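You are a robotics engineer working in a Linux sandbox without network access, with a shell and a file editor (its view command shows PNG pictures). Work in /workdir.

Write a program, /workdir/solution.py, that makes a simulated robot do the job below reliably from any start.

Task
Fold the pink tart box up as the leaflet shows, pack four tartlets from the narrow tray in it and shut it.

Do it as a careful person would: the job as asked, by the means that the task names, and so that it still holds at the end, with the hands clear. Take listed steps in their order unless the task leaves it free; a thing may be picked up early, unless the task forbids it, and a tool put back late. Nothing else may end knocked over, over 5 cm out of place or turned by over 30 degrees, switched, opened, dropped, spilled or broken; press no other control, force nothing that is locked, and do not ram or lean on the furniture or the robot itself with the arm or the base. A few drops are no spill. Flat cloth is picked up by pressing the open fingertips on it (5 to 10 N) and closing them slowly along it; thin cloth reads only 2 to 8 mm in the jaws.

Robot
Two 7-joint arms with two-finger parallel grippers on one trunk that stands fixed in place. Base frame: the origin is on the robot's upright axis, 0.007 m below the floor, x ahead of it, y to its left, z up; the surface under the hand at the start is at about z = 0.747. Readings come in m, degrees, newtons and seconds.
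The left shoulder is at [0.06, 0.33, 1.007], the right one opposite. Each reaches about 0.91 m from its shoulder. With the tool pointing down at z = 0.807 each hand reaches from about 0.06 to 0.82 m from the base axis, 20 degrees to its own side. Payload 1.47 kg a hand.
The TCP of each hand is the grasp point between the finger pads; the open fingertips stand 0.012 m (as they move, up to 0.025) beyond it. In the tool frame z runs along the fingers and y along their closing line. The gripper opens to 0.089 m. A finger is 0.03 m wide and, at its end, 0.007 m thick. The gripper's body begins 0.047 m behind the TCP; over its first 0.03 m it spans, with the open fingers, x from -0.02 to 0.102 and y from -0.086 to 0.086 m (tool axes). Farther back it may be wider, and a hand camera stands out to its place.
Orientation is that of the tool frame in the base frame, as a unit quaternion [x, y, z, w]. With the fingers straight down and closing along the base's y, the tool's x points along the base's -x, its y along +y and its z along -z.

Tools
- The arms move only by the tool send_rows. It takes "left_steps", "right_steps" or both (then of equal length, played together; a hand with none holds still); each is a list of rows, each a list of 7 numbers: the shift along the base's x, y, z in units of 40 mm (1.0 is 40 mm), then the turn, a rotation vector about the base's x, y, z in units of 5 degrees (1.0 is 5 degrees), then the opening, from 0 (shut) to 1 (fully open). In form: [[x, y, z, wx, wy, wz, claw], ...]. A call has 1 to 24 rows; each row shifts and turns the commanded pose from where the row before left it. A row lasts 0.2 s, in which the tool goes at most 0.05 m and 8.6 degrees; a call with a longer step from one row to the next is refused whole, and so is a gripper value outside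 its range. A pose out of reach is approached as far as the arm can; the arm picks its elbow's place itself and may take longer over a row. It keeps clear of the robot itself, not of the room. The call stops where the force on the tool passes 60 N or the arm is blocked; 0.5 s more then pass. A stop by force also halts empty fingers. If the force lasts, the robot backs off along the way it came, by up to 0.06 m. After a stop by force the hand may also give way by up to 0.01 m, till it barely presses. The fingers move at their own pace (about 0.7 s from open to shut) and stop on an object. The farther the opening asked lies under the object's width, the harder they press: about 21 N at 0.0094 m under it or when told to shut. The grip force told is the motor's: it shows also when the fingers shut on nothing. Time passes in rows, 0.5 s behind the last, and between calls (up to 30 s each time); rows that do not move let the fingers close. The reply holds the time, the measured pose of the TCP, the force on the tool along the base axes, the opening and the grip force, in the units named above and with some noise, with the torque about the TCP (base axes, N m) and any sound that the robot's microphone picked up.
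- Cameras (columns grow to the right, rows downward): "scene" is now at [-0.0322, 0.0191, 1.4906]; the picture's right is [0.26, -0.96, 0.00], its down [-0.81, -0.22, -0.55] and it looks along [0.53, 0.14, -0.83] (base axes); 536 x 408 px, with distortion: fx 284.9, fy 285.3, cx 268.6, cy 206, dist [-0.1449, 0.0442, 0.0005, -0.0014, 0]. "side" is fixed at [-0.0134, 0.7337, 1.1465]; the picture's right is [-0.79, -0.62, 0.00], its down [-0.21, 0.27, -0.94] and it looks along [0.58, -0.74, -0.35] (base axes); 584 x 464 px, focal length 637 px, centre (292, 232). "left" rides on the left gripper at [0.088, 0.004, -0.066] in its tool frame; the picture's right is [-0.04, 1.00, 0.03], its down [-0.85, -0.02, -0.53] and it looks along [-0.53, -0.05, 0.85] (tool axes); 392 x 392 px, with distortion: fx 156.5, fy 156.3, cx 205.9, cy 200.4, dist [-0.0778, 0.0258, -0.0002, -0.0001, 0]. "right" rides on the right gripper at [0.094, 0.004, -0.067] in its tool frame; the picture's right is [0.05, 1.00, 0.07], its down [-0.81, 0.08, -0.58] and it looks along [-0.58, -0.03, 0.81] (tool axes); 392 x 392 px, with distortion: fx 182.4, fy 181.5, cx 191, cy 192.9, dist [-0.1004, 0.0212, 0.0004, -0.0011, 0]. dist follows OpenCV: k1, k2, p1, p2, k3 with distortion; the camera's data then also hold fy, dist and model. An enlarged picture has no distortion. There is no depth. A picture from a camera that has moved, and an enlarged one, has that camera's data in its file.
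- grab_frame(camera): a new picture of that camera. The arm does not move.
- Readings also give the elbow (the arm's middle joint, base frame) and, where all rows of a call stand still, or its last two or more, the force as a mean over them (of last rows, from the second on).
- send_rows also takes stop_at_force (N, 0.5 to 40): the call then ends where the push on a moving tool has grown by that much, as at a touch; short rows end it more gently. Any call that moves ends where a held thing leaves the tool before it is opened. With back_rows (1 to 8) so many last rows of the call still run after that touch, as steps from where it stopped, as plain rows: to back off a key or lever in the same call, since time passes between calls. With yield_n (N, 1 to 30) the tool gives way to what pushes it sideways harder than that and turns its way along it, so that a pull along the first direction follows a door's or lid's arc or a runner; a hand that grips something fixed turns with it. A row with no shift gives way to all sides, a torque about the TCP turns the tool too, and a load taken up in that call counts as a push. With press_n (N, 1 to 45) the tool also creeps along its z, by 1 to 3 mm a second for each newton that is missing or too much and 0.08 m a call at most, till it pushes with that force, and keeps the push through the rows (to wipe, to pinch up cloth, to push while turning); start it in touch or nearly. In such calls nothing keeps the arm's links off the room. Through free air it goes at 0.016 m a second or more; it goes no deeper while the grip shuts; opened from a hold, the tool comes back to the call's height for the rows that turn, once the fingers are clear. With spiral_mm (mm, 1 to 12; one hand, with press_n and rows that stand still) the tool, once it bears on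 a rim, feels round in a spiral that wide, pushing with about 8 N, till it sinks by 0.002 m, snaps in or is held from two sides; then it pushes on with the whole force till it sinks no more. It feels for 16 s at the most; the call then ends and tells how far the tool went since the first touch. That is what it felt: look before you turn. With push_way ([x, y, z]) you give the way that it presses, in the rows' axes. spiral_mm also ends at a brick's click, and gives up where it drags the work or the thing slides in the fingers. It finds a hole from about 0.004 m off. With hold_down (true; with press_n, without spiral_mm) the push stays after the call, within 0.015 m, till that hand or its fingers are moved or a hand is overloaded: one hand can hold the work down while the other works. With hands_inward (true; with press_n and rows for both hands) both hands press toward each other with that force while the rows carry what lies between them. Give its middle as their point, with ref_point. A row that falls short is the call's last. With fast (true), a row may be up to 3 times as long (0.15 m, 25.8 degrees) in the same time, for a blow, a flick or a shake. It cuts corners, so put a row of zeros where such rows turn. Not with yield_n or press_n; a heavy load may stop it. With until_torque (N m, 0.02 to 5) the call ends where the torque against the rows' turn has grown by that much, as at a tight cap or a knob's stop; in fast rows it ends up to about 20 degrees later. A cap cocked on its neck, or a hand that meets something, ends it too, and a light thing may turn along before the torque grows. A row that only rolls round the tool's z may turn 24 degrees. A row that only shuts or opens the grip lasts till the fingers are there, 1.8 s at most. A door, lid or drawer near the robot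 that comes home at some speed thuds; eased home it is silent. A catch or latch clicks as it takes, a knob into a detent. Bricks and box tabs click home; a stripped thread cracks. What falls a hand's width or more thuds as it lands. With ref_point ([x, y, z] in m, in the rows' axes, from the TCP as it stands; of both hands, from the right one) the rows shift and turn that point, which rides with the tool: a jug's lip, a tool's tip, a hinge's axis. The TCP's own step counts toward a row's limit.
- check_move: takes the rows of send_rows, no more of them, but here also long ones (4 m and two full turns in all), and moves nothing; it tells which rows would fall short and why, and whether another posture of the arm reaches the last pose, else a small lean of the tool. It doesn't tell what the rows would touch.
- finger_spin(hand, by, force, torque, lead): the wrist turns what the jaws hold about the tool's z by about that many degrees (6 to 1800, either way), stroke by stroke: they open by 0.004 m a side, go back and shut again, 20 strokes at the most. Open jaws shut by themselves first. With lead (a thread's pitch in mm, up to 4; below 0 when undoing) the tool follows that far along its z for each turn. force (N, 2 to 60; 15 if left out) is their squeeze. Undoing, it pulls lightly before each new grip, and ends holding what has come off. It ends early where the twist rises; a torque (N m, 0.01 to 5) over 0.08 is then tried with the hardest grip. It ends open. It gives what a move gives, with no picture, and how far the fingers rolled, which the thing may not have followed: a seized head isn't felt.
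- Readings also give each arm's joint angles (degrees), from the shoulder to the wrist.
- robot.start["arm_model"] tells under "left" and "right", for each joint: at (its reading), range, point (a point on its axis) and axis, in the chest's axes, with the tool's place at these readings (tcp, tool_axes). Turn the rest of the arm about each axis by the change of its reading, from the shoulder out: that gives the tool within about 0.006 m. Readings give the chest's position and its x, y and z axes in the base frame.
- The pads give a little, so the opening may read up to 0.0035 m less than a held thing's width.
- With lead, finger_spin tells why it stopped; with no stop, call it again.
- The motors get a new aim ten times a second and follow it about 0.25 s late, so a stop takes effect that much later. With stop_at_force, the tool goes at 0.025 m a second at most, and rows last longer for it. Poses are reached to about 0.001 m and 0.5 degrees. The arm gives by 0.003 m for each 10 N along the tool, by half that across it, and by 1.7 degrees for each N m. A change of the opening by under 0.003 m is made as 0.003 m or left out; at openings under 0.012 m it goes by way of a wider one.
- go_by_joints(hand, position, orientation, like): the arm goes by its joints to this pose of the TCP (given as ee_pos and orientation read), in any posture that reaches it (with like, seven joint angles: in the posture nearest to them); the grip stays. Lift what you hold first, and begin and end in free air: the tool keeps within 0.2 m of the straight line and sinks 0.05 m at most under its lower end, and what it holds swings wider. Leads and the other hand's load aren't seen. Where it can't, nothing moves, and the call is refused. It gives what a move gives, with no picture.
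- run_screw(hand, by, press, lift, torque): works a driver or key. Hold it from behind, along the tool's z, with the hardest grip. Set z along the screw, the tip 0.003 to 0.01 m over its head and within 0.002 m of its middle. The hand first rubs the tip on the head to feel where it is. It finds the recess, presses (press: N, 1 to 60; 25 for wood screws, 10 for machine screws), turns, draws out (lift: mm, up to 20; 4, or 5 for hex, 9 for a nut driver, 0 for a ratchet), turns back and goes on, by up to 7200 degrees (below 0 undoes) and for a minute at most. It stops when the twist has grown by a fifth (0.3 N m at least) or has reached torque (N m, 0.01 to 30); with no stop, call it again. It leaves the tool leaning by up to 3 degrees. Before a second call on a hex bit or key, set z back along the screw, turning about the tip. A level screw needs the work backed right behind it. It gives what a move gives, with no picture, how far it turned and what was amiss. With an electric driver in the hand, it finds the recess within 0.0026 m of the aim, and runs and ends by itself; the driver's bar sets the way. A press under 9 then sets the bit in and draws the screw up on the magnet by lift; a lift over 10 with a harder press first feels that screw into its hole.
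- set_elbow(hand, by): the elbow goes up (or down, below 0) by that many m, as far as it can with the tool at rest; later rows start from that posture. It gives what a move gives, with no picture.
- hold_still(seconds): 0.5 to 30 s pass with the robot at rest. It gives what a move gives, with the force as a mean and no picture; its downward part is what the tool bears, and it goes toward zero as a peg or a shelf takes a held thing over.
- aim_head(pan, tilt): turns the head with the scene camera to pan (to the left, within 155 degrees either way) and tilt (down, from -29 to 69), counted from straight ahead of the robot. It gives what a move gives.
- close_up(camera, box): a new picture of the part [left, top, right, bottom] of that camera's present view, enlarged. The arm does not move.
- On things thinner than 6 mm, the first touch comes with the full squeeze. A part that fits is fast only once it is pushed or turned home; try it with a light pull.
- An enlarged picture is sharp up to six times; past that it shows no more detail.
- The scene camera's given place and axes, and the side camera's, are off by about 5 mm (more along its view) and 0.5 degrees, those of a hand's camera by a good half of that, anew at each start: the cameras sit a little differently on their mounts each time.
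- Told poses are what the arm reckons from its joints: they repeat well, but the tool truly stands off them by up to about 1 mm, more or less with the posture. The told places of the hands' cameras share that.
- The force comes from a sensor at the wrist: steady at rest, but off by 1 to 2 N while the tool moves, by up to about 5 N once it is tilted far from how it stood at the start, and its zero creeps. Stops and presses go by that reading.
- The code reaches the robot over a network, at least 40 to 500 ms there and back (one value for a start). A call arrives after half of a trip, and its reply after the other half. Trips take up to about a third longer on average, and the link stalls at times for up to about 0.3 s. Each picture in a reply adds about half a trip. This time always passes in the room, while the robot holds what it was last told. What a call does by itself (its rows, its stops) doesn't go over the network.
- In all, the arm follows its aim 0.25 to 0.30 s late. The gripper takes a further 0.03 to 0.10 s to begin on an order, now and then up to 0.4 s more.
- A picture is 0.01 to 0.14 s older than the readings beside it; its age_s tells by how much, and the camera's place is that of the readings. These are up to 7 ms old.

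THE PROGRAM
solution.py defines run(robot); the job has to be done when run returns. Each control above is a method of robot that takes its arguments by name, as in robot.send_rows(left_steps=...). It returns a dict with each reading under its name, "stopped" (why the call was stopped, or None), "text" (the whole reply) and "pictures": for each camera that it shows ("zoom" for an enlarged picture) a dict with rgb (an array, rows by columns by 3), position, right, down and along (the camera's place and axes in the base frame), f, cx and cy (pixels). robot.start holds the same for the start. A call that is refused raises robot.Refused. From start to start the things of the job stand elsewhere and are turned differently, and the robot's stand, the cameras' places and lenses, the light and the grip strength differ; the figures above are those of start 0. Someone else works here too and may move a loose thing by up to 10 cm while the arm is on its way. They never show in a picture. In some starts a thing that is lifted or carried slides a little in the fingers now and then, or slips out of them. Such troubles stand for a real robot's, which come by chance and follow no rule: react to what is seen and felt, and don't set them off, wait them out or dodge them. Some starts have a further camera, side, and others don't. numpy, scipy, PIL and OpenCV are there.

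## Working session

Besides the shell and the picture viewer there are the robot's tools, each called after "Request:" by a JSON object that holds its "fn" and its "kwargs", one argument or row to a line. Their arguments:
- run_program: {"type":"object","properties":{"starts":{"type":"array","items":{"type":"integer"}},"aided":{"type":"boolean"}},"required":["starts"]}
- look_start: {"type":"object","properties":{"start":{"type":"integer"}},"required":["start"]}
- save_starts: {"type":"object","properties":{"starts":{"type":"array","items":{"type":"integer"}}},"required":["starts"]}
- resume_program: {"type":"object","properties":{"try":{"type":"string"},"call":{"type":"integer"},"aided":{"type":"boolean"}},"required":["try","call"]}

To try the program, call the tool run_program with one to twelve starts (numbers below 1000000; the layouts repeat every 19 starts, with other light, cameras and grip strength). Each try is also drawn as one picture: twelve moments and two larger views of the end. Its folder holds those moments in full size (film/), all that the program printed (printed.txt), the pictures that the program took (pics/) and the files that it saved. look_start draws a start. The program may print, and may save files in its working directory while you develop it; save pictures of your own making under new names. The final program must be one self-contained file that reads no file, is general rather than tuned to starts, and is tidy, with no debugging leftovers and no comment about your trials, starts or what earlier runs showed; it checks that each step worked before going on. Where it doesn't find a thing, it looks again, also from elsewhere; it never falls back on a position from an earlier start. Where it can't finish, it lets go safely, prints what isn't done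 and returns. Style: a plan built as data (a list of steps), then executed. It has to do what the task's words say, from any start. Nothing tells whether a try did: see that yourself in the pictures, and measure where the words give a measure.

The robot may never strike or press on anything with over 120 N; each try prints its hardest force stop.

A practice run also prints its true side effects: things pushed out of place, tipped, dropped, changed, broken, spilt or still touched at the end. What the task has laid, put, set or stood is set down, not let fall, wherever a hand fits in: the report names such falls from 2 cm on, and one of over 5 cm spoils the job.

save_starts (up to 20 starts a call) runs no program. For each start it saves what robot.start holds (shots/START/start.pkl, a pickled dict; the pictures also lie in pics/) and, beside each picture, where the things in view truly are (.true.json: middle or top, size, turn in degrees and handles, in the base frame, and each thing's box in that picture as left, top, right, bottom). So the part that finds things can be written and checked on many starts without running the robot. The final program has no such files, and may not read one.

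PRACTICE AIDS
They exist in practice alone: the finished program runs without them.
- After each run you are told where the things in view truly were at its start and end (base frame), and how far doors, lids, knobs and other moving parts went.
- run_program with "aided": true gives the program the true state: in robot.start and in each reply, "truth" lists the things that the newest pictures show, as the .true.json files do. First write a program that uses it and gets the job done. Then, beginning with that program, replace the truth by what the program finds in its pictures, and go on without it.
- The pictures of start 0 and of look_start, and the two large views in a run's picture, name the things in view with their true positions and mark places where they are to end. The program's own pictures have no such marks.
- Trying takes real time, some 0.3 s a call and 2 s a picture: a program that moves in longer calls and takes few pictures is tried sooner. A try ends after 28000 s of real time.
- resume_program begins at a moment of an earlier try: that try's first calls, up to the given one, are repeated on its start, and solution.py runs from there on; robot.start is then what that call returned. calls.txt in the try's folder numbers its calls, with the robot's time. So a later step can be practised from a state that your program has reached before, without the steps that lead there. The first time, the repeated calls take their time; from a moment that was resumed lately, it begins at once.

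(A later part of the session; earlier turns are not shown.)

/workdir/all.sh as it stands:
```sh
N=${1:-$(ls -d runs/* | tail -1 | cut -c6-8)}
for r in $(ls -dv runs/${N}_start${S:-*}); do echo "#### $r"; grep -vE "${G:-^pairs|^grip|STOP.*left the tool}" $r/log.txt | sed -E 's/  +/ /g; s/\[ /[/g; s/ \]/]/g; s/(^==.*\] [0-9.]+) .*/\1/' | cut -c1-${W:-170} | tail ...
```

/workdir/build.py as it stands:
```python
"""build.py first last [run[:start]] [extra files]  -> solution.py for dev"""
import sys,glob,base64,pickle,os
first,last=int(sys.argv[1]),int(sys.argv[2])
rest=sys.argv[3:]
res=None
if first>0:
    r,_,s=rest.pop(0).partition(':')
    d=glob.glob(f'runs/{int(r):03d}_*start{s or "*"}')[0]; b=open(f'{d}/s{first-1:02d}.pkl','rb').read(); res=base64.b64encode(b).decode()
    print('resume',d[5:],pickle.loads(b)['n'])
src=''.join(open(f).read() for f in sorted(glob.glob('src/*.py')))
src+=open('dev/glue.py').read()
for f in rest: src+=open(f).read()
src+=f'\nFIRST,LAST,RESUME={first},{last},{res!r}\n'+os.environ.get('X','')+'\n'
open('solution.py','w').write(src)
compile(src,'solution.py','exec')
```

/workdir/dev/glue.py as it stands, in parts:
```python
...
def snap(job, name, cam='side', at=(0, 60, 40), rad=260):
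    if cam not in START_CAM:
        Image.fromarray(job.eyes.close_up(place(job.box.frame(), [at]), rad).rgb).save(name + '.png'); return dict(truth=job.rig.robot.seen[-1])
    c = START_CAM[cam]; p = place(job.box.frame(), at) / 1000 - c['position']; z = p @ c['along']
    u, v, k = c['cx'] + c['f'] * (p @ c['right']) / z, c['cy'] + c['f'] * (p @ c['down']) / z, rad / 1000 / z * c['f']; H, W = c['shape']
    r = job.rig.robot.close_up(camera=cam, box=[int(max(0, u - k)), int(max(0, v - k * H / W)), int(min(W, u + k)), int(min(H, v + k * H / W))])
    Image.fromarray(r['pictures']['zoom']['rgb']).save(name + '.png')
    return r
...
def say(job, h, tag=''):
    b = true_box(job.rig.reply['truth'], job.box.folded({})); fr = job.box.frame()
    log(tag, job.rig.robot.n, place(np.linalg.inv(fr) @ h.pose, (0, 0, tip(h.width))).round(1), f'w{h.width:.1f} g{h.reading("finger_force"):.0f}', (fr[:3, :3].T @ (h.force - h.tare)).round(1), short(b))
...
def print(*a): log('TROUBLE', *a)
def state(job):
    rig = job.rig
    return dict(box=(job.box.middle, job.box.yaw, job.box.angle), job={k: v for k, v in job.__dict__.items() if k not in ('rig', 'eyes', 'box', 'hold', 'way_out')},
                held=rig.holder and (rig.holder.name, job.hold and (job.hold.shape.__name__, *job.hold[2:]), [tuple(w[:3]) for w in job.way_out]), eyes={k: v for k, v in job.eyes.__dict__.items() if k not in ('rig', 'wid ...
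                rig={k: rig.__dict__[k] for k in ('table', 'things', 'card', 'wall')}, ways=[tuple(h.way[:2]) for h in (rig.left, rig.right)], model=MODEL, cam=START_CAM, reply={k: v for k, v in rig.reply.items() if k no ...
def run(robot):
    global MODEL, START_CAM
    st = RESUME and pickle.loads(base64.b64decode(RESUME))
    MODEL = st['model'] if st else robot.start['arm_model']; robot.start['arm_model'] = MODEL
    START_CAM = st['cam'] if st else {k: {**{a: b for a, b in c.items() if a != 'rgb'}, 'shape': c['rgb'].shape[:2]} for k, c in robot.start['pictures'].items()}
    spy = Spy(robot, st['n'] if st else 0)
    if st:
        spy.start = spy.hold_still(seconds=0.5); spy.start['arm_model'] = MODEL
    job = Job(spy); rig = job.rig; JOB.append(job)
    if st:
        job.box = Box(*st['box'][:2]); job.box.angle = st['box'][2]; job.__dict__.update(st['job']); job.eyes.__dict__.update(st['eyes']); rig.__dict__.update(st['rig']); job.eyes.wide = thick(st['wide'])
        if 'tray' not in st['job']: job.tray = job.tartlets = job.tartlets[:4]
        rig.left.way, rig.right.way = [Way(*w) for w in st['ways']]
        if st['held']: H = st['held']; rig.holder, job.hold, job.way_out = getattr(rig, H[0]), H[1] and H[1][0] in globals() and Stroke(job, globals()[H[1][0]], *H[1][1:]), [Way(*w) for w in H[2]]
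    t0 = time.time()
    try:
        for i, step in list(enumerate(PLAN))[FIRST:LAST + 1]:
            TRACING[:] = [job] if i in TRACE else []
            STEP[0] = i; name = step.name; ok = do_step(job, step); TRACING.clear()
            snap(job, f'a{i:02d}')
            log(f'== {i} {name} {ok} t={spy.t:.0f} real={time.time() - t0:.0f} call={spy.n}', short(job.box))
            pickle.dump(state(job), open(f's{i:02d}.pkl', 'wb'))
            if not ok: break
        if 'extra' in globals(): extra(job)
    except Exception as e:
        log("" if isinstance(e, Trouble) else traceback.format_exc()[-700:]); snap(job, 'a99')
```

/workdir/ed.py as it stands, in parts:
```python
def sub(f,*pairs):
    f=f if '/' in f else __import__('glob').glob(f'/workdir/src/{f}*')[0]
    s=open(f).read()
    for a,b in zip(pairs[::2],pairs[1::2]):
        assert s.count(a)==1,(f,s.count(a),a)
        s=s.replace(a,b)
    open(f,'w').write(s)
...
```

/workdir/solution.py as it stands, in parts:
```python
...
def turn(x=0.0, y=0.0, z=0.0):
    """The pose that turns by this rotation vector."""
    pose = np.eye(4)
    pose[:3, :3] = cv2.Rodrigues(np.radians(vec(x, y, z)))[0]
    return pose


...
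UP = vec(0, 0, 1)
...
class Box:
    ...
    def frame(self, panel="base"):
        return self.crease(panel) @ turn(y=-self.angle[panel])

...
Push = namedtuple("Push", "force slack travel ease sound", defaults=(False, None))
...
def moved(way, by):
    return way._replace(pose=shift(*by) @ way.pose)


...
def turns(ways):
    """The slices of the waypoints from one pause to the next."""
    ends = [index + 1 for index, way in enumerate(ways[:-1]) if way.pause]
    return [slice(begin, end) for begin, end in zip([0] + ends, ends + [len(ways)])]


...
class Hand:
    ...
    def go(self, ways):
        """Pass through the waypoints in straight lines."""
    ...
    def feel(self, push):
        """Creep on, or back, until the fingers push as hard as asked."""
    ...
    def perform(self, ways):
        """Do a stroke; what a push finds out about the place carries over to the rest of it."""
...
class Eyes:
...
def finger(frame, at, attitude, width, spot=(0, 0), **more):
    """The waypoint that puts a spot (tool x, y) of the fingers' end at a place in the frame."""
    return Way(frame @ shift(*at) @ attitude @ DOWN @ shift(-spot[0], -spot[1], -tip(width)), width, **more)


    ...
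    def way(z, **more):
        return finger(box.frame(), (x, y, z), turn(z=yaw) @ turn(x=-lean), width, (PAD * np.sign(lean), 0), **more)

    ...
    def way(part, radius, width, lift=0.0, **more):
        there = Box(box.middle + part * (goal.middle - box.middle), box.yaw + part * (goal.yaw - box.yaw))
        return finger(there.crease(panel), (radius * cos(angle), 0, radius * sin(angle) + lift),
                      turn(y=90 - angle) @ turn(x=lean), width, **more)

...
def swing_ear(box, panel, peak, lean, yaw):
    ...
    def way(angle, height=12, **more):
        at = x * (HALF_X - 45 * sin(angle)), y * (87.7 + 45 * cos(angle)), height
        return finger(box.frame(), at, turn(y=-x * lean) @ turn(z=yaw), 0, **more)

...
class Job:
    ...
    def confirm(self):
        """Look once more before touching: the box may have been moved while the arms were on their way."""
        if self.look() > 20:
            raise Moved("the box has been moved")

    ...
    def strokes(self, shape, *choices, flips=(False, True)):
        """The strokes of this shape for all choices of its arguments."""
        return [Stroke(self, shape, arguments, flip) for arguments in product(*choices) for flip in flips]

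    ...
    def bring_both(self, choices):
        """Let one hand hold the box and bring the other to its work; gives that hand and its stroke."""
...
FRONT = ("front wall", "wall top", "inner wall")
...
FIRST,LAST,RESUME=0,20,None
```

```bash
cd /workdir && awk '$1>=196 && $1<=216' runs/081_start21/calls_log.txt | sed -E 's/  +/ /g; s/\[ /[/g; s/ \]/]/g' ; grep -A0 pairs runs/081_start21/log.txt | sed -E 's/  +/ /g' | head -8; for s in 22 25 26 28 33 20 32; do grep -E "== [34] " runs/081_start$s/log.txt | sed -E 's/  +/ /g' | grep -o '== .*' | cut -c1-110; done
```

```text
197 go_by_joints 0 R 5.1 [426.8 -116.4 750.8] [-1.2 1.7 34.2] 89.7 [300.5 -420.5 1062.8] [0. 0. -0.1] 22.0
198 send_rows 3 L 2.0 [427.4 -118.5 834.] [-0.1 0.1 0.4] 88.9 [300.9 -420.6 1062.6] [0.2 0. 0.1] 22.0
199 go_by_joints 0 L 4.9 [470.5 -67.4 834.6] [-0.1 0.1 0.4] 88.9 [300.9 -420.6 1062.5] [0.1 -0.2 0.1] 22.0
203 send_rows 11 L 3.4 [470. -67.4 751.3] [-2.3 0.7 27.1] 89.3 [300.5 -420.5 1062.7] [0.2 -0.1 0.1] 22.0
204 send_rows 1 L 0.8 [470. -67.3 751.2] [-1.4 0.1 32.4] 89.3 [300.5 -420.5 1062.7] [0. 0. 0.] 22.0
205 go_by_joints 0 R 3.2 [469.9 -67.3 751.2] [-1.7 0.1 32.4] 89.3 [358.8 -230.8 842.8] [0.3 0.5 0.4] 22.0
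206 send_rows 1 R 1.2 [469.9 -67.3 751.2] [-1.5 0. 32.4] 89.3 [358.2 -230.9 841.9] [0. 0.6 0.4] 0.0
210 send_rows 18 R 4.8 [477.4 -56.9 750.1] [7.6 9. 31.5] 90.4 [430.4 -180.7 769.3] [-1.9 -2.2 0.6] 0.0
211 hold_still 0 R 4.6 [477.4 -57. 750.1] [6.3 10.3 32.6] 90.4 [430.4 -180.2 769.3] [-1.9 -1.5 0.4] 0.0
212 send_rows 5 R 1.6 [477.4 -57.4 750.] [6.6 9.3 31.9] 90.8 [438.7 -222.5 843.1] [0.5 0.1 0.3] 0.0
pairs 2.3 left peel(0,-1,8) pin(20,-56,0,89,90) [16. 32. -4. 94. 12. 72. 25.] [ 50. 21. 2. 115. 13. 33. -67.] gap 37.0
--
pairs 2.2 left peel(0,-1,9) pin(20,-56,0,89,90) [16. 35. -4. 89. 12. 74. 25.] [ 49. 23. 1. 112. 14. 35. -70.] gap 37.0
--
pairs 2.5 right peel(0,-1,8) pin(-20,56,0,89,90)f [ 45. 24. 11. 111. -35. 39. -97.] [ 13. 29. 7. 99. 13. 54. -80.] gap 37.0
--
pairs 5.8 right swing_ear(150,18,90) pin(-20,0,-60)f [ 42. 22. -1. 116. 29. 32. 109.] [ 17. -5. -1. 143. 5. 59. 11.] gap 30.0
--
== 3 raise the far side True t=208 real=505 call=158 [ 405. -219.5 736.9] 181.7 ns=86 fs=77 nfe=-12 nbe=-12 ff
== 4 turn in the near back ear True t=239 real=575 call=180 [ 427. -195.5 736.9] 200.0 ns=86 fs=77 nfe=-12 nbe
== 3 raise the far side True t=252 real=535 call=164 [ 420.5 -287.7 746.6] 182.5 ns=86 fs=80 nfe=-12 nbe=-12 f
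== 4 turn in the near back ear True t=288 real=612 call=188 [ 448.7 -267.6 746.6] 200.6 ns=86 fs=80 nfe=-12 nb
== 3 raise the far side True t=276 real=613 call=161 [516. -47.9 742.1] 182.3 ns=84 fs=82 nfe=-12 nbe=-12 ffe=
== 4 turn in the near back ear True t=320 real=721 call=186 [536.8 -18.6 742.1] 199.5 ns=84 fs=82 nfe=-12 nbe=
== 3 raise the far side True t=211 real=473 call=156 [ 475.2 -242.5 743. ] 182.0 ns=80 fs=81 nfe=-12 nbe=-12 f
== 4 turn in the near back ear True t=248 real=553 call=181 [ 497. -220.9 743. ] 196.9 ns=80 fs=81 nfe=-12 nbe
== 3 raise the far side True t=215 real=477 call=161 [ 448. -255.3 750.1] 181.5 ns=87 fs=83 nfe=-12 nbe=-12 ff
== 4 turn in the near back ear True t=249 real=547 call=188 [ 471.8 -235.5 750.1] 201.4 ns=87 fs=83 nfe=-12 nb
== 3 raise the far side True t=230 real=526 call=163 [ 512.8 -175.1 736.7] 181.7 ns=106 fs=80 nfe=-12 nbe=-12 
== 4 turn in the near back ear True t=281 real=648 call=196 [ 532.7 -145.9 736.7] 198.8 ns=106 fs=80 nfe=-12 n
== 3 raise the far side True t=200 real=455 call=158 [ 479.7 -112.9 744.6] 181.8 ns=94 fs=76 nfe=-12 nbe=-12 f
== 4 turn in the near back ear True t=260 real=597 call=200 [512. -69.1 744.6] 211.0 ns=94 fs=76 nfe=-12 nbe=1
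```

View /workdir/runs/081_start21/a04.png

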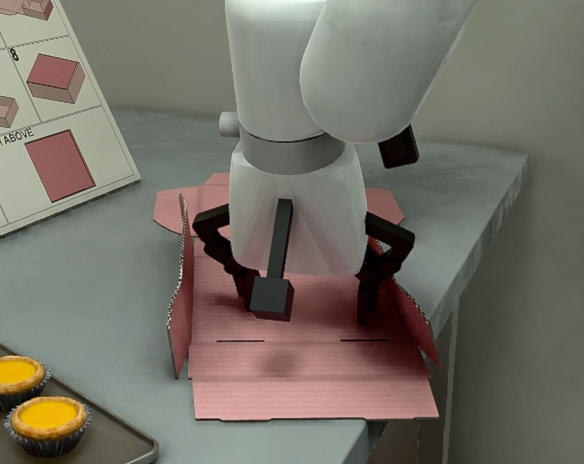

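```bash
cd /workdir && X="TRACE=[4];SHOTS=['side',(40,80,40),200]" python3 build.py 4 4 81:21
```

```text
resume 081_start21 196
```

Request:
{"fn": "resume_program", "kwargs": {
  "try": "081_start21",
  "call": 196,
  "aided": true
}}

```text
start 21: the program ran to its end; ended at 355 s after 134 calls; force stops 1, the hardest at 65 N; side effects: party box is still touched; picture: runs/082_start21/film.png
truly, at the start (base frame, m): pink tart box middle [0.516, -0.158, 0.734], turned 163.0 degrees; tartlet middle [0.7, 0.127, 0.748], turned -165.0 degrees; pink tart box inside top [0.516, -0.159, 0.735], turned 163.0 degrees; tartlet middle [0.578, 0.19, 0.748], turned 14.0 degrees; tartlet middle [0.778, 0.099, 0.748], turned 109.0 degrees; tartlet middle [0.63, 0.149, 0.748], turned 11.0 degrees; pink tart box right side middle [0.408, -0.124, 0.734], turned to -0.0 degrees (shut 90.0, open 0.0); seal ring middle [0.504, 0.264, 0.737], turned -70.0 degrees; pink tart box right front ear middle [0.443, -0.013, 0.734], turned to -0.0 degrees (shut 90.0, open 0.0); pink tart box right back ear middle [0.375, -0.235, 0.734], turned to 0.0 degrees (shut 90.0, open 0.0); pump barrel middle [0.591, 0.317, 0.758], turned -117.0 degrees; pink tart box front wall middle [0.551, -0.046, 0.734], turned to -0.0 degrees (shut 90.0, open 0.0); pink tart box wall top middle [0.56, -0.018, 0.734], turned to -0.0 degrees (shut 90.0, open 0.0); pink tart box back wall middle [0.482, -0.269, 0.734], turned to -0.0 degrees (shut 90.0, open 0.0); drip tray middle [0.533, 0.419, 0.742], turned -154.0 degrees; pink tart box inner wall middle [0.568, 0.01, 0.734], turned to -0.0 degrees (shut 90.0, open 0.0)
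truly, at the end (base frame, m): pink tart box middle [0.5, -0.059, 0.734], turned -153.0 degrees; tartlet middle [0.7, 0.127, 0.748], turned -165.0 degrees; pink tart box inside top [0.5, -0.06, 0.735], turned -153.0 degrees; tartlet middle [0.578, 0.19, 0.748], turned 14.0 degrees; tartlet middle [0.778, 0.099, 0.748], turned 109.0 degrees; tartlet middle [0.63, 0.149, 0.748], turned 11.0 degrees; pink tart box front wall middle [0.447, 0.045, 0.734], turned to 0.5 degrees (shut 90.0, open 0.0); pink tart box right back ear middle [0.484, -0.166, 0.765], turned to 87.3 degrees (shut 90.0, open 0.0); pink tart box wall top middle [0.434, 0.072, 0.734], turned to -0.0 degrees (shut 90.0, open 0.0); pink tart box right side middle [0.419, -0.1, 0.761], turned to 79.8 degrees (shut 90.0, open 0.0); pink tart box left side middle [0.58, -0.018, 0.761], turned to 82.6 degrees (shut 90.0, open 0.0); pink tart box right front ear middle [0.362, 0.001, 0.759], turned to -10.5 degrees (shut 90.0, open 0.0); pink tart box left front ear middle [0.53, 0.087, 0.76], turned to -6.4 degrees (shut 90.0, open 0.0); pink tart box back wall middle [0.553, -0.163, 0.734], turned to 0.0 degrees (shut 90.0, open 0.0); pink tart box inner wall middle [0.421, 0.097, 0.735], turned to -0.0 degrees (shut 90.0, open 0.0); pink tart box left back ear middle [0.636, -0.12, 0.76], turned to -8.3 degrees (shut 90.0, open 0.0)
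truly, parts that move: pink tart box right side turns from 90 (shut) to 0 (open) degrees: -0 at the start, -0 to 150.3 on the way, 79.8 at the end; pink tart box right front ear turns from 90 (shut) to 0 (open) degrees: -0 at the start, -27.7 to -0 on the way, -10.5 at the end; pink tart box right back ear turns from 90 (shut) to 0 (open) degrees: 0 at the start, -27.7 to 151.6 on the way, 87.3 at the end; pink tart box front wall turns from 90 (shut) to 0 (open) degrees: -0 at the start, -0 to 3.1 on the way, 0.5 at the end; pink tart box wall top turns from 90 (shut) to 0 (open) degrees: -0 at the start, -0 to -0 on the way, -0 at the end; pink tart box back wall turns from 90 (shut) to 0 (open) degrees: -0 at the start, -13.4 to 0.1 on the way, 0 at the end; pink tart box inner wall turns from 90 (shut) to 0 (open) degrees: -0 at the start, -0 to -0 on the way, -0 at the end; pink tart box right lid wing turns from 90 (shut) to 0 (open) degrees: 0 at the start, 0 to 0.3 on the way, 0.3 at the end
```

```bash
cd /workdir && W=150 T=200 G='^$' bash all.sh 082 | head -32; ls runs/082_start21/a0*.png | head -30 | tr '\n' ' '
```

```text
#### runs/082_start21
pairs 5.8 right swing_ear(150,18,90) pin(-20,0,-60)f [42. 22. -1. 116. 29. 32. 109.] [17. -5. -1. 143. 5. 59. 11.] gap 30.0
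(0.8,32.9)-10.5 212 r [125. 110. 85.] w0 [-0. -0.1 0.] [472.7 -117. 733.8] 181.7 ns=84 fs=83 nfe=-10 nbe=-10 ffe=-8 fbe=-12
 214 r [125. 110. 12.] w0 [0.1 -0. 0.2] [472.8 -117. 733.8] 181.8 ns=84 fs=83 nfe=-10 nbe=-10 ffe=-8 fbe=-12
 216 r [116. 121. 12.] w0 [0.8 -0.4 0.2] [472.7 -117.1 733.8] 181.8 ns=88 fs=83 nfe=-10 ffe=-8 fbe=-12
 218 r [104. 130. 12.] w0 [0.4 -0.1 0.1] [472.8 -117. 733.8] 181.8 ns=98 fs=83 nfe=-10 nbe=4 ffe=-8 fbe=-12
 220 r [94. 131. 12.] w0 [12.4 -3.6 5.4] [473.5 -116.8 733.8] 182.1 ns=104 fs=83 nfe=-10 nbe=8 ffe=-8 fbe=-12 bw=-1
 222 r [78. 131. 12.] w0 [8.1 -2.3 3.] [479.5 -111.7 733.8] 185.8 ns=107 fs=83 nfe=-10 nbe=8 ffe=-8 fbe=-12 bw=-2
 224 r [63. 128. 12.] w0 [8. 5.4 4.] [484.2 -106. 734.1] 189.4 ns=109 fs=83 nfe=-10 nbe=9 ffe=-8 fbe=-12 bw=-2
 226 r [53. 120. 12.] w0 [7.9 10.7 5.1] [488.2 -100.1 734.2] 192.6 ns=110 fs=83 nfe=-10 nbe=10 ffe=-8 fbe=-12 fw=1 bw=-2
 228 r [46. 108. 12.] w0 [7.6 11.1 5.5] [491.8 -94.5 734.3] 195.8 ns=110 fs=82 nfe=-10 nbe=10 ffe=-8 fbe=-12 fw=1 bw=-2
 230 r [43. 94. 13.] w0 [8.3 11.2 6.7] [494.7 -89.9 734.2] 198.2 ns=111 fs=82 nfe=-10 nbe=10 ffe=-8 fbe=-12 fw=1 bw=-3
 232 r [48. 78. 12.] w0 [10.3 10.1 4.4] [494.7 -89.3 734.2] 198.5 ns=110 fs=82 nfe=-10 nbe=10 ffe=-8 fbe=-12 fw=1 bw=-2
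 234 r [53. 63. 12.] w0 [4.6 5.1 1.8] [494.8 -89.3 734.2] 198.5 ns=110 fs=82 nfe=-10 nbe=10 ffe=-8 fbe=-12 fw=1 bw=-2
 237 r [50. 70. 11.] w0 [13.1 -3.4 4.3] [495. -89.4 734.1] 198.7 ns=110 fs=82 nfe=-10 nbe=8 ffe=-8 fbe=-12 fw=1 bw=-2
 239 r [44. 87. 12.] w0 [7.4 -1.7 3.1] [495.4 -89.4 733.8] 199.0 ns=110 fs=82 nfe=-10 nbe=8 ffe=-8 fbe=-12 fw=1 bw=-2
 241 r [44. 103. 12.] w0 [0.1 -0.2 0.2] [495.6 -89.4 733.8] 199.1 ns=109 fs=82 nfe=-10 nbe=8 ffe=-8 fbe=-12 fw=1 bw=-2
 243 r [45. 104. 85.] w0 [0.1 0.3 -0.3] [495.5 -89.4 733.8] 199.1 ns=86 fs=82 nfe=-10 nbe=1 ffe=-8 fbe=-12 fw=1
 look 247 0.93 [-2.1 -0.4 -0.2 0.1] nbe=-1/1
TROUBLE turn in the near back ear: not yet as it should be
 252 r [125. 110. 86.] w0 [0.2 -0.1 0.4] [495.3 -89.8 733.8] 199.0 ns=84 fs=82 nfe=-10 nbe=1 ffe=-8 fbe=-12 fw=1
 254 r [124. 110. 12.] w0 [0.6 -0.2 0.5] [495.3 -90. 733.8] 198.9 ns=85 fs=82 nfe=-10 nbe=3 ffe=-8 fbe=-12 fw=1
 256 r [116. 121. 13.] w0 [0.8 -0.2 0.5] [495.3 -90.1 733.8] 198.9 ns=91 fs=82 nfe=-10 nbe=8 ffe=-8 fbe=-12 fw=1
 258 r [103. 129. 13.] w0 [1.3 0.2 2.5] [495.2 -90.1 733.8] 198.9 ns=94 fs=82 nfe=-10 nbe=19 ffe=-8 fbe=-12 fw=1
 260 r [89. 133. 14.] w0 [4.8 1. 6.9] [495.2 -90. 734.3] 198.9 ns=100 fs=82 nfe=-10 nbe=20 ffe=-8 fbe=-12 fw=1 bw=-2 l=2
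 262 r [80. 132. 14.] w0 [14.4 3.4 10.5] [495.6 -89.1 735.1] 199.4 ns=108 fs=82 nfe=-10 nbe=21 ffe=-8 fbe=-12 fw=1 bw=-6 l=4
 264 r [66. 131. 14.] w0 [12.6 8.4 10.2] [499.2 -82.5 735.1] 203.0 ns=108 fs=82 nfe=-10 nbe=22 ffe=-8 fbe=-12 fw=1 bw=-6 l=5
 266 r [59. 128. 15.] w0 [21. 18.4 16.3] [499.8 -80.9 735.8] 203.8 ns=108 fs=82 nfe=-10 nbe=27 ffe=-8 fbe=-12 fw=2 bw=-8 l=6
 268 r [48. 122. 17.] w0 [14.6 28.3 14.7] [501.2 -76.8 736.5] 205.7 ns=108 fs=84 nfe=-10 nbe=35 ffe=-7 fbe=-12 fw=3 bw=-11 l=9
 270 r [46. 120. 17.] w0 [16.4 45.2 17.2] [501.2 -76.4 736.6] 205.8 ns=108 fs=85 nfe=-10 nbe=38 ffe=-7 fbe=-12 fw=3 bw=-12 l=10
 272 r [45. 111. 19.] w0 [11.1 52.9 17.2] [500.4 -70.7 737.] 206.0 ns=104 fs=87 nfe=-10 nbe=47 ffe=-6 fbe=-12 fw=3 bw=-13 l=10
 STOP stopped in row 1 (right hand): the force on the tool passed its limit at 65 N (the readings are from after the stop); the commanded pose is now 
runs/082_start21/a0212.png runs/082_start21/a0214.png runs/082_start21/a0216.png runs/082_start21/a0218.png runs/082_start21/a0220.png runs/082_start21/a0222.png runs/082_start21/a0224.png runs/082_start21/a0226.png runs/082_start21/a0228.png runs/082_start21/a0230.png runs/082_start21/a0232.png runs/082_start21/a0234.png runs/082_start21/a0237.png runs/082_start21/a0239.png runs/082_start21/a0241.png runs/082_start21/a0243.png runs/082_start21/a0252.png runs/082_start21/a0254.png runs/082_start21/a0256.png runs/082_start21/a0258.png runs/082_start21/a0260.png runs/082_start21/a0262.png runs/082_start21/a0264.png runs/082_start21/a0266.png runs/082_start21/a0268.png runs/082_start21/a0270.png runs/082_start21/a0272.png runs/082_start21/a0294.png runs/082_start21/a0296.png runs/082_start21/a0298.png 
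```

```bash
cd /workdir; cat ed.py; for f in runs/0{7,8}*/log.txt; do grep -E '^\([0-9.]+,1[0-9.]+\)(8|9)[0-9.]+/' $f | sed -E "s/TROUBLE.*/ FAIL/; s/==.*//; s/  +/ /g; s|^|${f:5:12} |" | cut -c1-120; done
```

```text
def sub(f,*pairs):
    f=f if '/' in f else __import__('glob').glob(f'/workdir/src/{f}*')[0]
    s=open(f).read()
    for a,b in zip(pairs[::2],pairs[1::2]):
        assert s.count(a)==1,(f,s.count(a),a)
        s=s.replace(a,b)
    open(f,'w').write(s)
def fn(f,start,end,new):
    f=f if '/' in f else __import__('glob').glob(f'/workdir/src/{f}*')[0]
    s=open(f).read(); i=s.index(start); j=s.index(end,i+1) if end else len(s)
    open(f,'w').write(s[:i]+new+s[j:])
071_start12/ (1.9,13.9)90.0/58.7/117.3 ! 289 heard: click, click
079_start0/l (1.6,12.0)88.6/9.9/109.6 (9.4,45.7)89.2/17.0/114.9 
079_start0/l (3.1,15.8)90.0/56.2/117.7 ! 308 heard: click, click
081_start20/ (3.6,13.3)89.5/75.5/100.0 (12.5,47.5)90.0/77.4/103.0 FAIL
081_start21/ (1.5,13.6)90.2/52.7/122.1 (16.4,49.3)90.3/57.4/122.3 FAIL
081_start21/ (3.3,13.4)90.2/54.8/121.1 (18.6,46.8)90.3/57.8/121.9 FAIL
081_start21/ (2.3,13.6)90.4/57.3/119.7 (17.6,45.8)90.3/60.4/119.5 FAIL
081_start22/ (1.0,13.7)90.3/59.9/116.0 (7.6,47.5)90.1/64.0/116.0 FAIL
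081_start22/ (1.7,12.1)89.9/58.9/115.9 (9.0,51.7)90.3/60.7/119.2 FAIL
081_start28/ (1.4,15.1)90.3/55.2/120.1 (10.6,48.8)90.2/59.9/120.0 FAIL
081_start28/ (1.8,12.9)90.3/69.4/107.8 (13.1,50.8)90.0/78.8/101.6 FAIL
```

```bash
cd /workdir
python3 - <<'E'
from ed import *
sub('f_','return finger(box.frame(), at, turn(y=-x * lean) @ turn(z=yaw), 0, **more)','return finger(box.frame(), at, turn(x=-y * lean) @ turn(z=yaw), 0, **more)')
sub('./build.py',"""    r,_,s=rest.pop(0).partition(':')
    d=glob.glob(f'runs/{int(r):03d}_*start{s or "*"}')[0]; b=open(f'{d}/s{first-1:02d}.pkl','rb').read(); res=base64.b64encode(b).decode()
    print('resume',d[5:],pickle.loads(b)['n'])
""","""    res=[]
    for e in rest.pop(0).split(','):
        if ':' in e: r,e=e.split(':')
        d=glob.glob(f'runs/{int(r):03d}_*start{e}')[0]; b=open(f'{d}/s{first-1:02d}.pkl','rb').read(); res.append(base64.b64encode(__import__('zlib').compress(b)).decode())
        print('resume',d[5:],pickle.loads(b)['n'])
""")
sub('dev/glue.py',"st = RESUME and pickle.loads(base64.b64decode(RESUME))","st = RESUME and min((pickle.loads(__import__('zlib').decompress(base64.b64decode(r))) for r in RESUME), key=lambda s: sum(np.abs(np.array(s['reply'][k]) - robot.start[k]).sum() for k in ('left_ee_pos', 'right_ee_pos')))")
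E
cat > dev/x.py <<'E'

def extra(job):
    rig = job.rig; L, R = rig.hands; job.touched = FRONT
    hand, stroke = job.bring_both([(L, job.strokes(roll_over), job.strokes(seat_tabs, (20, 28), (-25, -45)))])
    job.confirm()
    works, helps = ([ways[part] for part in turns(ways)] for ways in (stroke(), job.hold()))
    L.perform(works[0][:-7]); say(job, L, 'led')
    for w in works[0][-7:]: L.go([w]); say(job, L, 'sq')
    rig.holder = job.hold = None
    R.perform(helps[1][:-1]); say(job, L, 'ready')
    pickle.dump(state(job), open('s30.pkl', 'wb'))
    snap(job, 'b0', 'side', (20, -85, 40), 90)
    R.perform(helps[1][-1:]); say(job, R, 'R15')
    L.go([L.way._replace(width=0)] * 3); say(job, L, 'shut')
    R.feel(Push(-45 * UP, 3, 6)); say(job, R, 'R45'); say(job, L, '  L')
    snap(job, 'b1', 'side', (20, -85, 40), 90)
    for k in range(6):
        L.go([moved(L.way, -2 * UP)]); say(job, L, 'down'); say(job, R, '  R')
        if 'click' in rig.heard: break
E
python3 build.py 9 8 81:21,22,28,20 dev/x.py; ls -la solution.py
```

```text
resume 081_start21 310
resume 081_start22 285
resume 081_start28 279
resume 081_start20 290
-rw-r--r-- 1 agent agent 2691099 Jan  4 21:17 solution.py
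```

Request:
{"fn": "resume_program", "kwargs": {
  "try": "081_start21",
  "call": 310,
  "aided": true
}}

```text
start 21: the program ran to its end; ended at 485 s after 41 calls; force stops 0; side effects: party box front is still touched; party box roll is still touched; party box inner is still touched; picture: runs/083_start21/film.png
truly, at the start (base frame, m): pink tart box middle [0.516, -0.158, 0.734], turned 163.0 degrees; tartlet middle [0.7, 0.127, 0.748], turned -165.0 degrees; pink tart box inside top [0.516, -0.159, 0.735], turned 163.0 degrees; tartlet middle [0.578, 0.19, 0.748], turned 14.0 degrees; tartlet middle [0.778, 0.099, 0.748], turned 109.0 degrees; tartlet middle [0.63, 0.149, 0.748], turned 11.0 degrees; pink tart box right side middle [0.408, -0.124, 0.734], turned to -0.0 degrees (shut 90.0, open 0.0); seal ring middle [0.504, 0.264, 0.737], turned -70.0 degrees; pink tart box right front ear middle [0.443, -0.013, 0.734], turned to -0.0 degrees (shut 90.0, open 0.0); pink tart box right back ear middle [0.375, -0.235, 0.734], turned to 0.0 degrees (shut 90.0, open 0.0); pump barrel middle [0.591, 0.317, 0.758], turned -117.0 degrees; pink tart box front wall middle [0.551, -0.046, 0.734], turned to -0.0 degrees (shut 90.0, open 0.0); pink tart box wall top middle [0.56, -0.018, 0.734], turned to -0.0 degrees (shut 90.0, open 0.0); pink tart box back wall middle [0.482, -0.269, 0.734], turned to -0.0 degrees (shut 90.0, open 0.0); drip tray middle [0.533, 0.419, 0.742], turned -154.0 degrees; pink tart box inner wall middle [0.568, 0.01, 0.734], turned to -0.0 degrees (shut 90.0, open 0.0)
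truly, at the end (base frame, m): pink tart box middle [0.496, -0.089, 0.734], turned -161.0 degrees; tartlet middle [0.7, 0.127, 0.748], turned -165.0 degrees; pink tart box inside top [0.496, -0.09, 0.735], turned -161.0 degrees; tartlet middle [0.578, 0.19, 0.748], turned 14.0 degrees; tartlet middle [0.778, 0.099, 0.748], turned 109.0 degrees; tartlet middle [0.63, 0.149, 0.748], turned 11.0 degrees; pink tart box left front ear middle [0.521, 0.013, 0.761], turned to 89.6 degrees (shut 90.0, open 0.0); pink tart box inner wall middle [0.467, -0.008, 0.763], turned to 107.3 degrees (shut 90.0, open 0.0); pink tart box front wall middle [0.466, -0.004, 0.761], turned to 90.0 degrees (shut 90.0, open 0.0); pink tart box wall top middle [0.467, -0.006, 0.789], turned to 73.0 degrees (shut 90.0, open 0.0); pink tart box right front ear middle [0.413, -0.025, 0.761], turned to 89.6 degrees (shut 90.0, open 0.0); pink tart box right side middle [0.414, -0.117, 0.761], turned to 88.7 degrees (shut 90.0, open 0.0); pink tart box left side middle [0.577, -0.06, 0.761], turned to 88.7 degrees (shut 90.0, open 0.0); pink tart box left back ear middle [0.58, -0.155, 0.762], turned to 83.4 degrees (shut 90.0, open 0.0); pink tart box right back ear middle [0.453, -0.226, 0.761], turned to 1.2 degrees (shut 90.0, open 0.0); narrow tray middle [0.674, 0.134, 0.737], turned -119.0 degrees
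truly, parts that move: pink tart box right side turns from 90 (shut) to 0 (open) degrees: -0 at the start, -0 to 109.8 on the way, 88.7 at the end; pink tart box right front ear turns from 90 (shut) to 0 (open) degrees: -0 at the start, -10.5 to 151.7 on the way, 89.6 at the end; pink tart box right back ear turns from 90 (shut) to 0 (open) degrees: 0 at the start, -10.5 to 8.4 on the way, 1.2 at the end; pink tart box front wall turns from 90 (shut) to 0 (open) degrees: -0 at the start, -0 to 91 on the way, 90 at the end; pink tart box wall top turns from 90 (shut) to 0 (open) degrees: -0 at the start, -0 to 73 on the way, 73 at the end; pink tart box back wall turns from 90 (shut) to 0 (open) degrees: -0 at the start, -1.9 to 0.1 on the way, -0 at the end; pink tart box inner wall turns from 90 (shut) to 0 (open) degrees: -0 at the start, -0 to 126.3 on the way, 107.3 at the end; pink tart box left side turns from 90 (shut) to 0 (open) degrees: 82.8 at the start, 79.1 to 88.7 on the way, 88.7 at the end
```

Request:
{"fn": "resume_program", "kwargs": {
  "try": "081_start20",
  "call": 290,
  "aided": true
}}

```text
start 20: the program ran to its end; ended at 504 s after 40 calls; force stops 0; side effects: party box front is still touched; party box roll is still touched; party box inner is still touched; picture: runs/084_start20/film.png
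truly, at the start (base frame, m): pink tart box middle [0.572, -0.136, 0.736], turned 169.0 degrees; tartlet middle [0.664, 0.092, 0.751], turned 82.0 degrees; pink tart box inside top [0.572, -0.137, 0.737], turned 169.0 degrees; tartlet middle [0.792, 0.076, 0.751], turned 159.0 degrees; tartlet middle [0.729, 0.104, 0.751], turned 52.0 degrees; tartlet middle [0.569, 0.149, 0.751], turned 33.0 degrees; seal ring middle [0.444, 0.247, 0.739], turned -107.0 degrees; pump barrel middle [0.56, 0.252, 0.761], turned -99.0 degrees; drip tray middle [0.476, 0.337, 0.744], turned -93.0 degrees; plunger spring middle [0.618, 0.214, 0.748], turned -84.0 degrees; pink tart box right side middle [0.461, -0.115, 0.736], turned to -0.0 degrees (shut 90.0, open 0.0); plunger knob middle [0.621, 0.296, 0.749], turned 115.0 degrees; pink tart box right front ear middle [0.483, -0.001, 0.736], turned to -0.0 degrees (shut 90.0, open 0.0); pink tart box right back ear middle [0.44, -0.229, 0.736], turned to 0.0 degrees (shut 90.0, open 0.0); pink tart box inner wall middle [0.604, 0.036, 0.736], turned to -0.0 degrees (shut 90.0, open 0.0); pink tart box wall top middle [0.599, 0.008, 0.736], turned to -0.0 degrees (shut 90.0, open 0.0)
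truly, at the end (base frame, m): pink tart box middle [0.534, -0.15, 0.737], turned -162.0 degrees; tartlet middle [0.664, 0.092, 0.751], turned 82.0 degrees; pink tart box inside top [0.534, -0.151, 0.738], turned -162.0 degrees; tartlet middle [0.792, 0.076, 0.751], turned 159.0 degrees; tartlet middle [0.729, 0.104, 0.751], turned 52.0 degrees; tartlet middle [0.569, 0.149, 0.751], turned 33.0 degrees; pink tart box left front ear middle [0.562, -0.049, 0.764], turned to 89.8 degrees (shut 90.0, open 0.0); pink tart box inner wall middle [0.508, -0.069, 0.766], turned to 116.8 degrees (shut 90.0, open 0.0); pink tart box wall top middle [0.507, -0.067, 0.792], turned to 63.2 degrees (shut 90.0, open 0.0); pink tart box front wall middle [0.507, -0.065, 0.764], turned to 90.2 degrees (shut 90.0, open 0.0); pink tart box right front ear middle [0.453, -0.085, 0.764], turned to 89.8 degrees (shut 90.0, open 0.0); pink tart box right side middle [0.452, -0.177, 0.764], turned to 88.4 degrees (shut 90.0, open 0.0); pink tart box left side middle [0.617, -0.123, 0.764], turned to 88.4 degrees (shut 90.0, open 0.0); pink tart box right back ear middle [0.506, -0.252, 0.764], turned to 87.6 degrees (shut 90.0, open 0.0); pink tart box left back ear middle [0.617, -0.218, 0.764], turned to 84.0 degrees (shut 90.0, open 0.0); pink tart box back wall middle [0.57, -0.261, 0.737], turned to -0.3 degrees (shut 90.0, open 0.0)
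truly, parts that move: pink tart box right side turns from 90 (shut) to 0 (open) degrees: -0 at the start, -0 to 149.1 on the way, 88.4 at the end; pink tart box right front ear turns from 90 (shut) to 0 (open) degrees: -0 at the start, -27.2 to 150.9 on the way, 89.8 at the end; pink tart box right back ear turns from 90 (shut) to 0 (open) degrees: 0 at the start, -27.1 to 151.5 on the way, 87.6 at the end; pink tart box inner wall turns from 90 (shut) to 0 (open) degrees: -0 at the start, -0 to 126.5 on the way, 116.8 at the end; pink tart box wall top turns from 90 (shut) to 0 (open) degrees: -0 at the start, -3.7 to 63.2 on the way, 63.2 at the end; pink tart box front wall turns from 90 (shut) to 0 (open) degrees: -0 at the start, -0.1 to 90.9 on the way, 90.2 at the end; pink tart box back wall turns from 90 (shut) to 0 (open) degrees: -0 at the start, -2.6 to -0 on the way, -0.3 at the end; pink tart box right lid wing turns from 90 (shut) to 0 (open) degrees: 0 at the start, 0 to 0.3 on the way, 0.3 at the end
```

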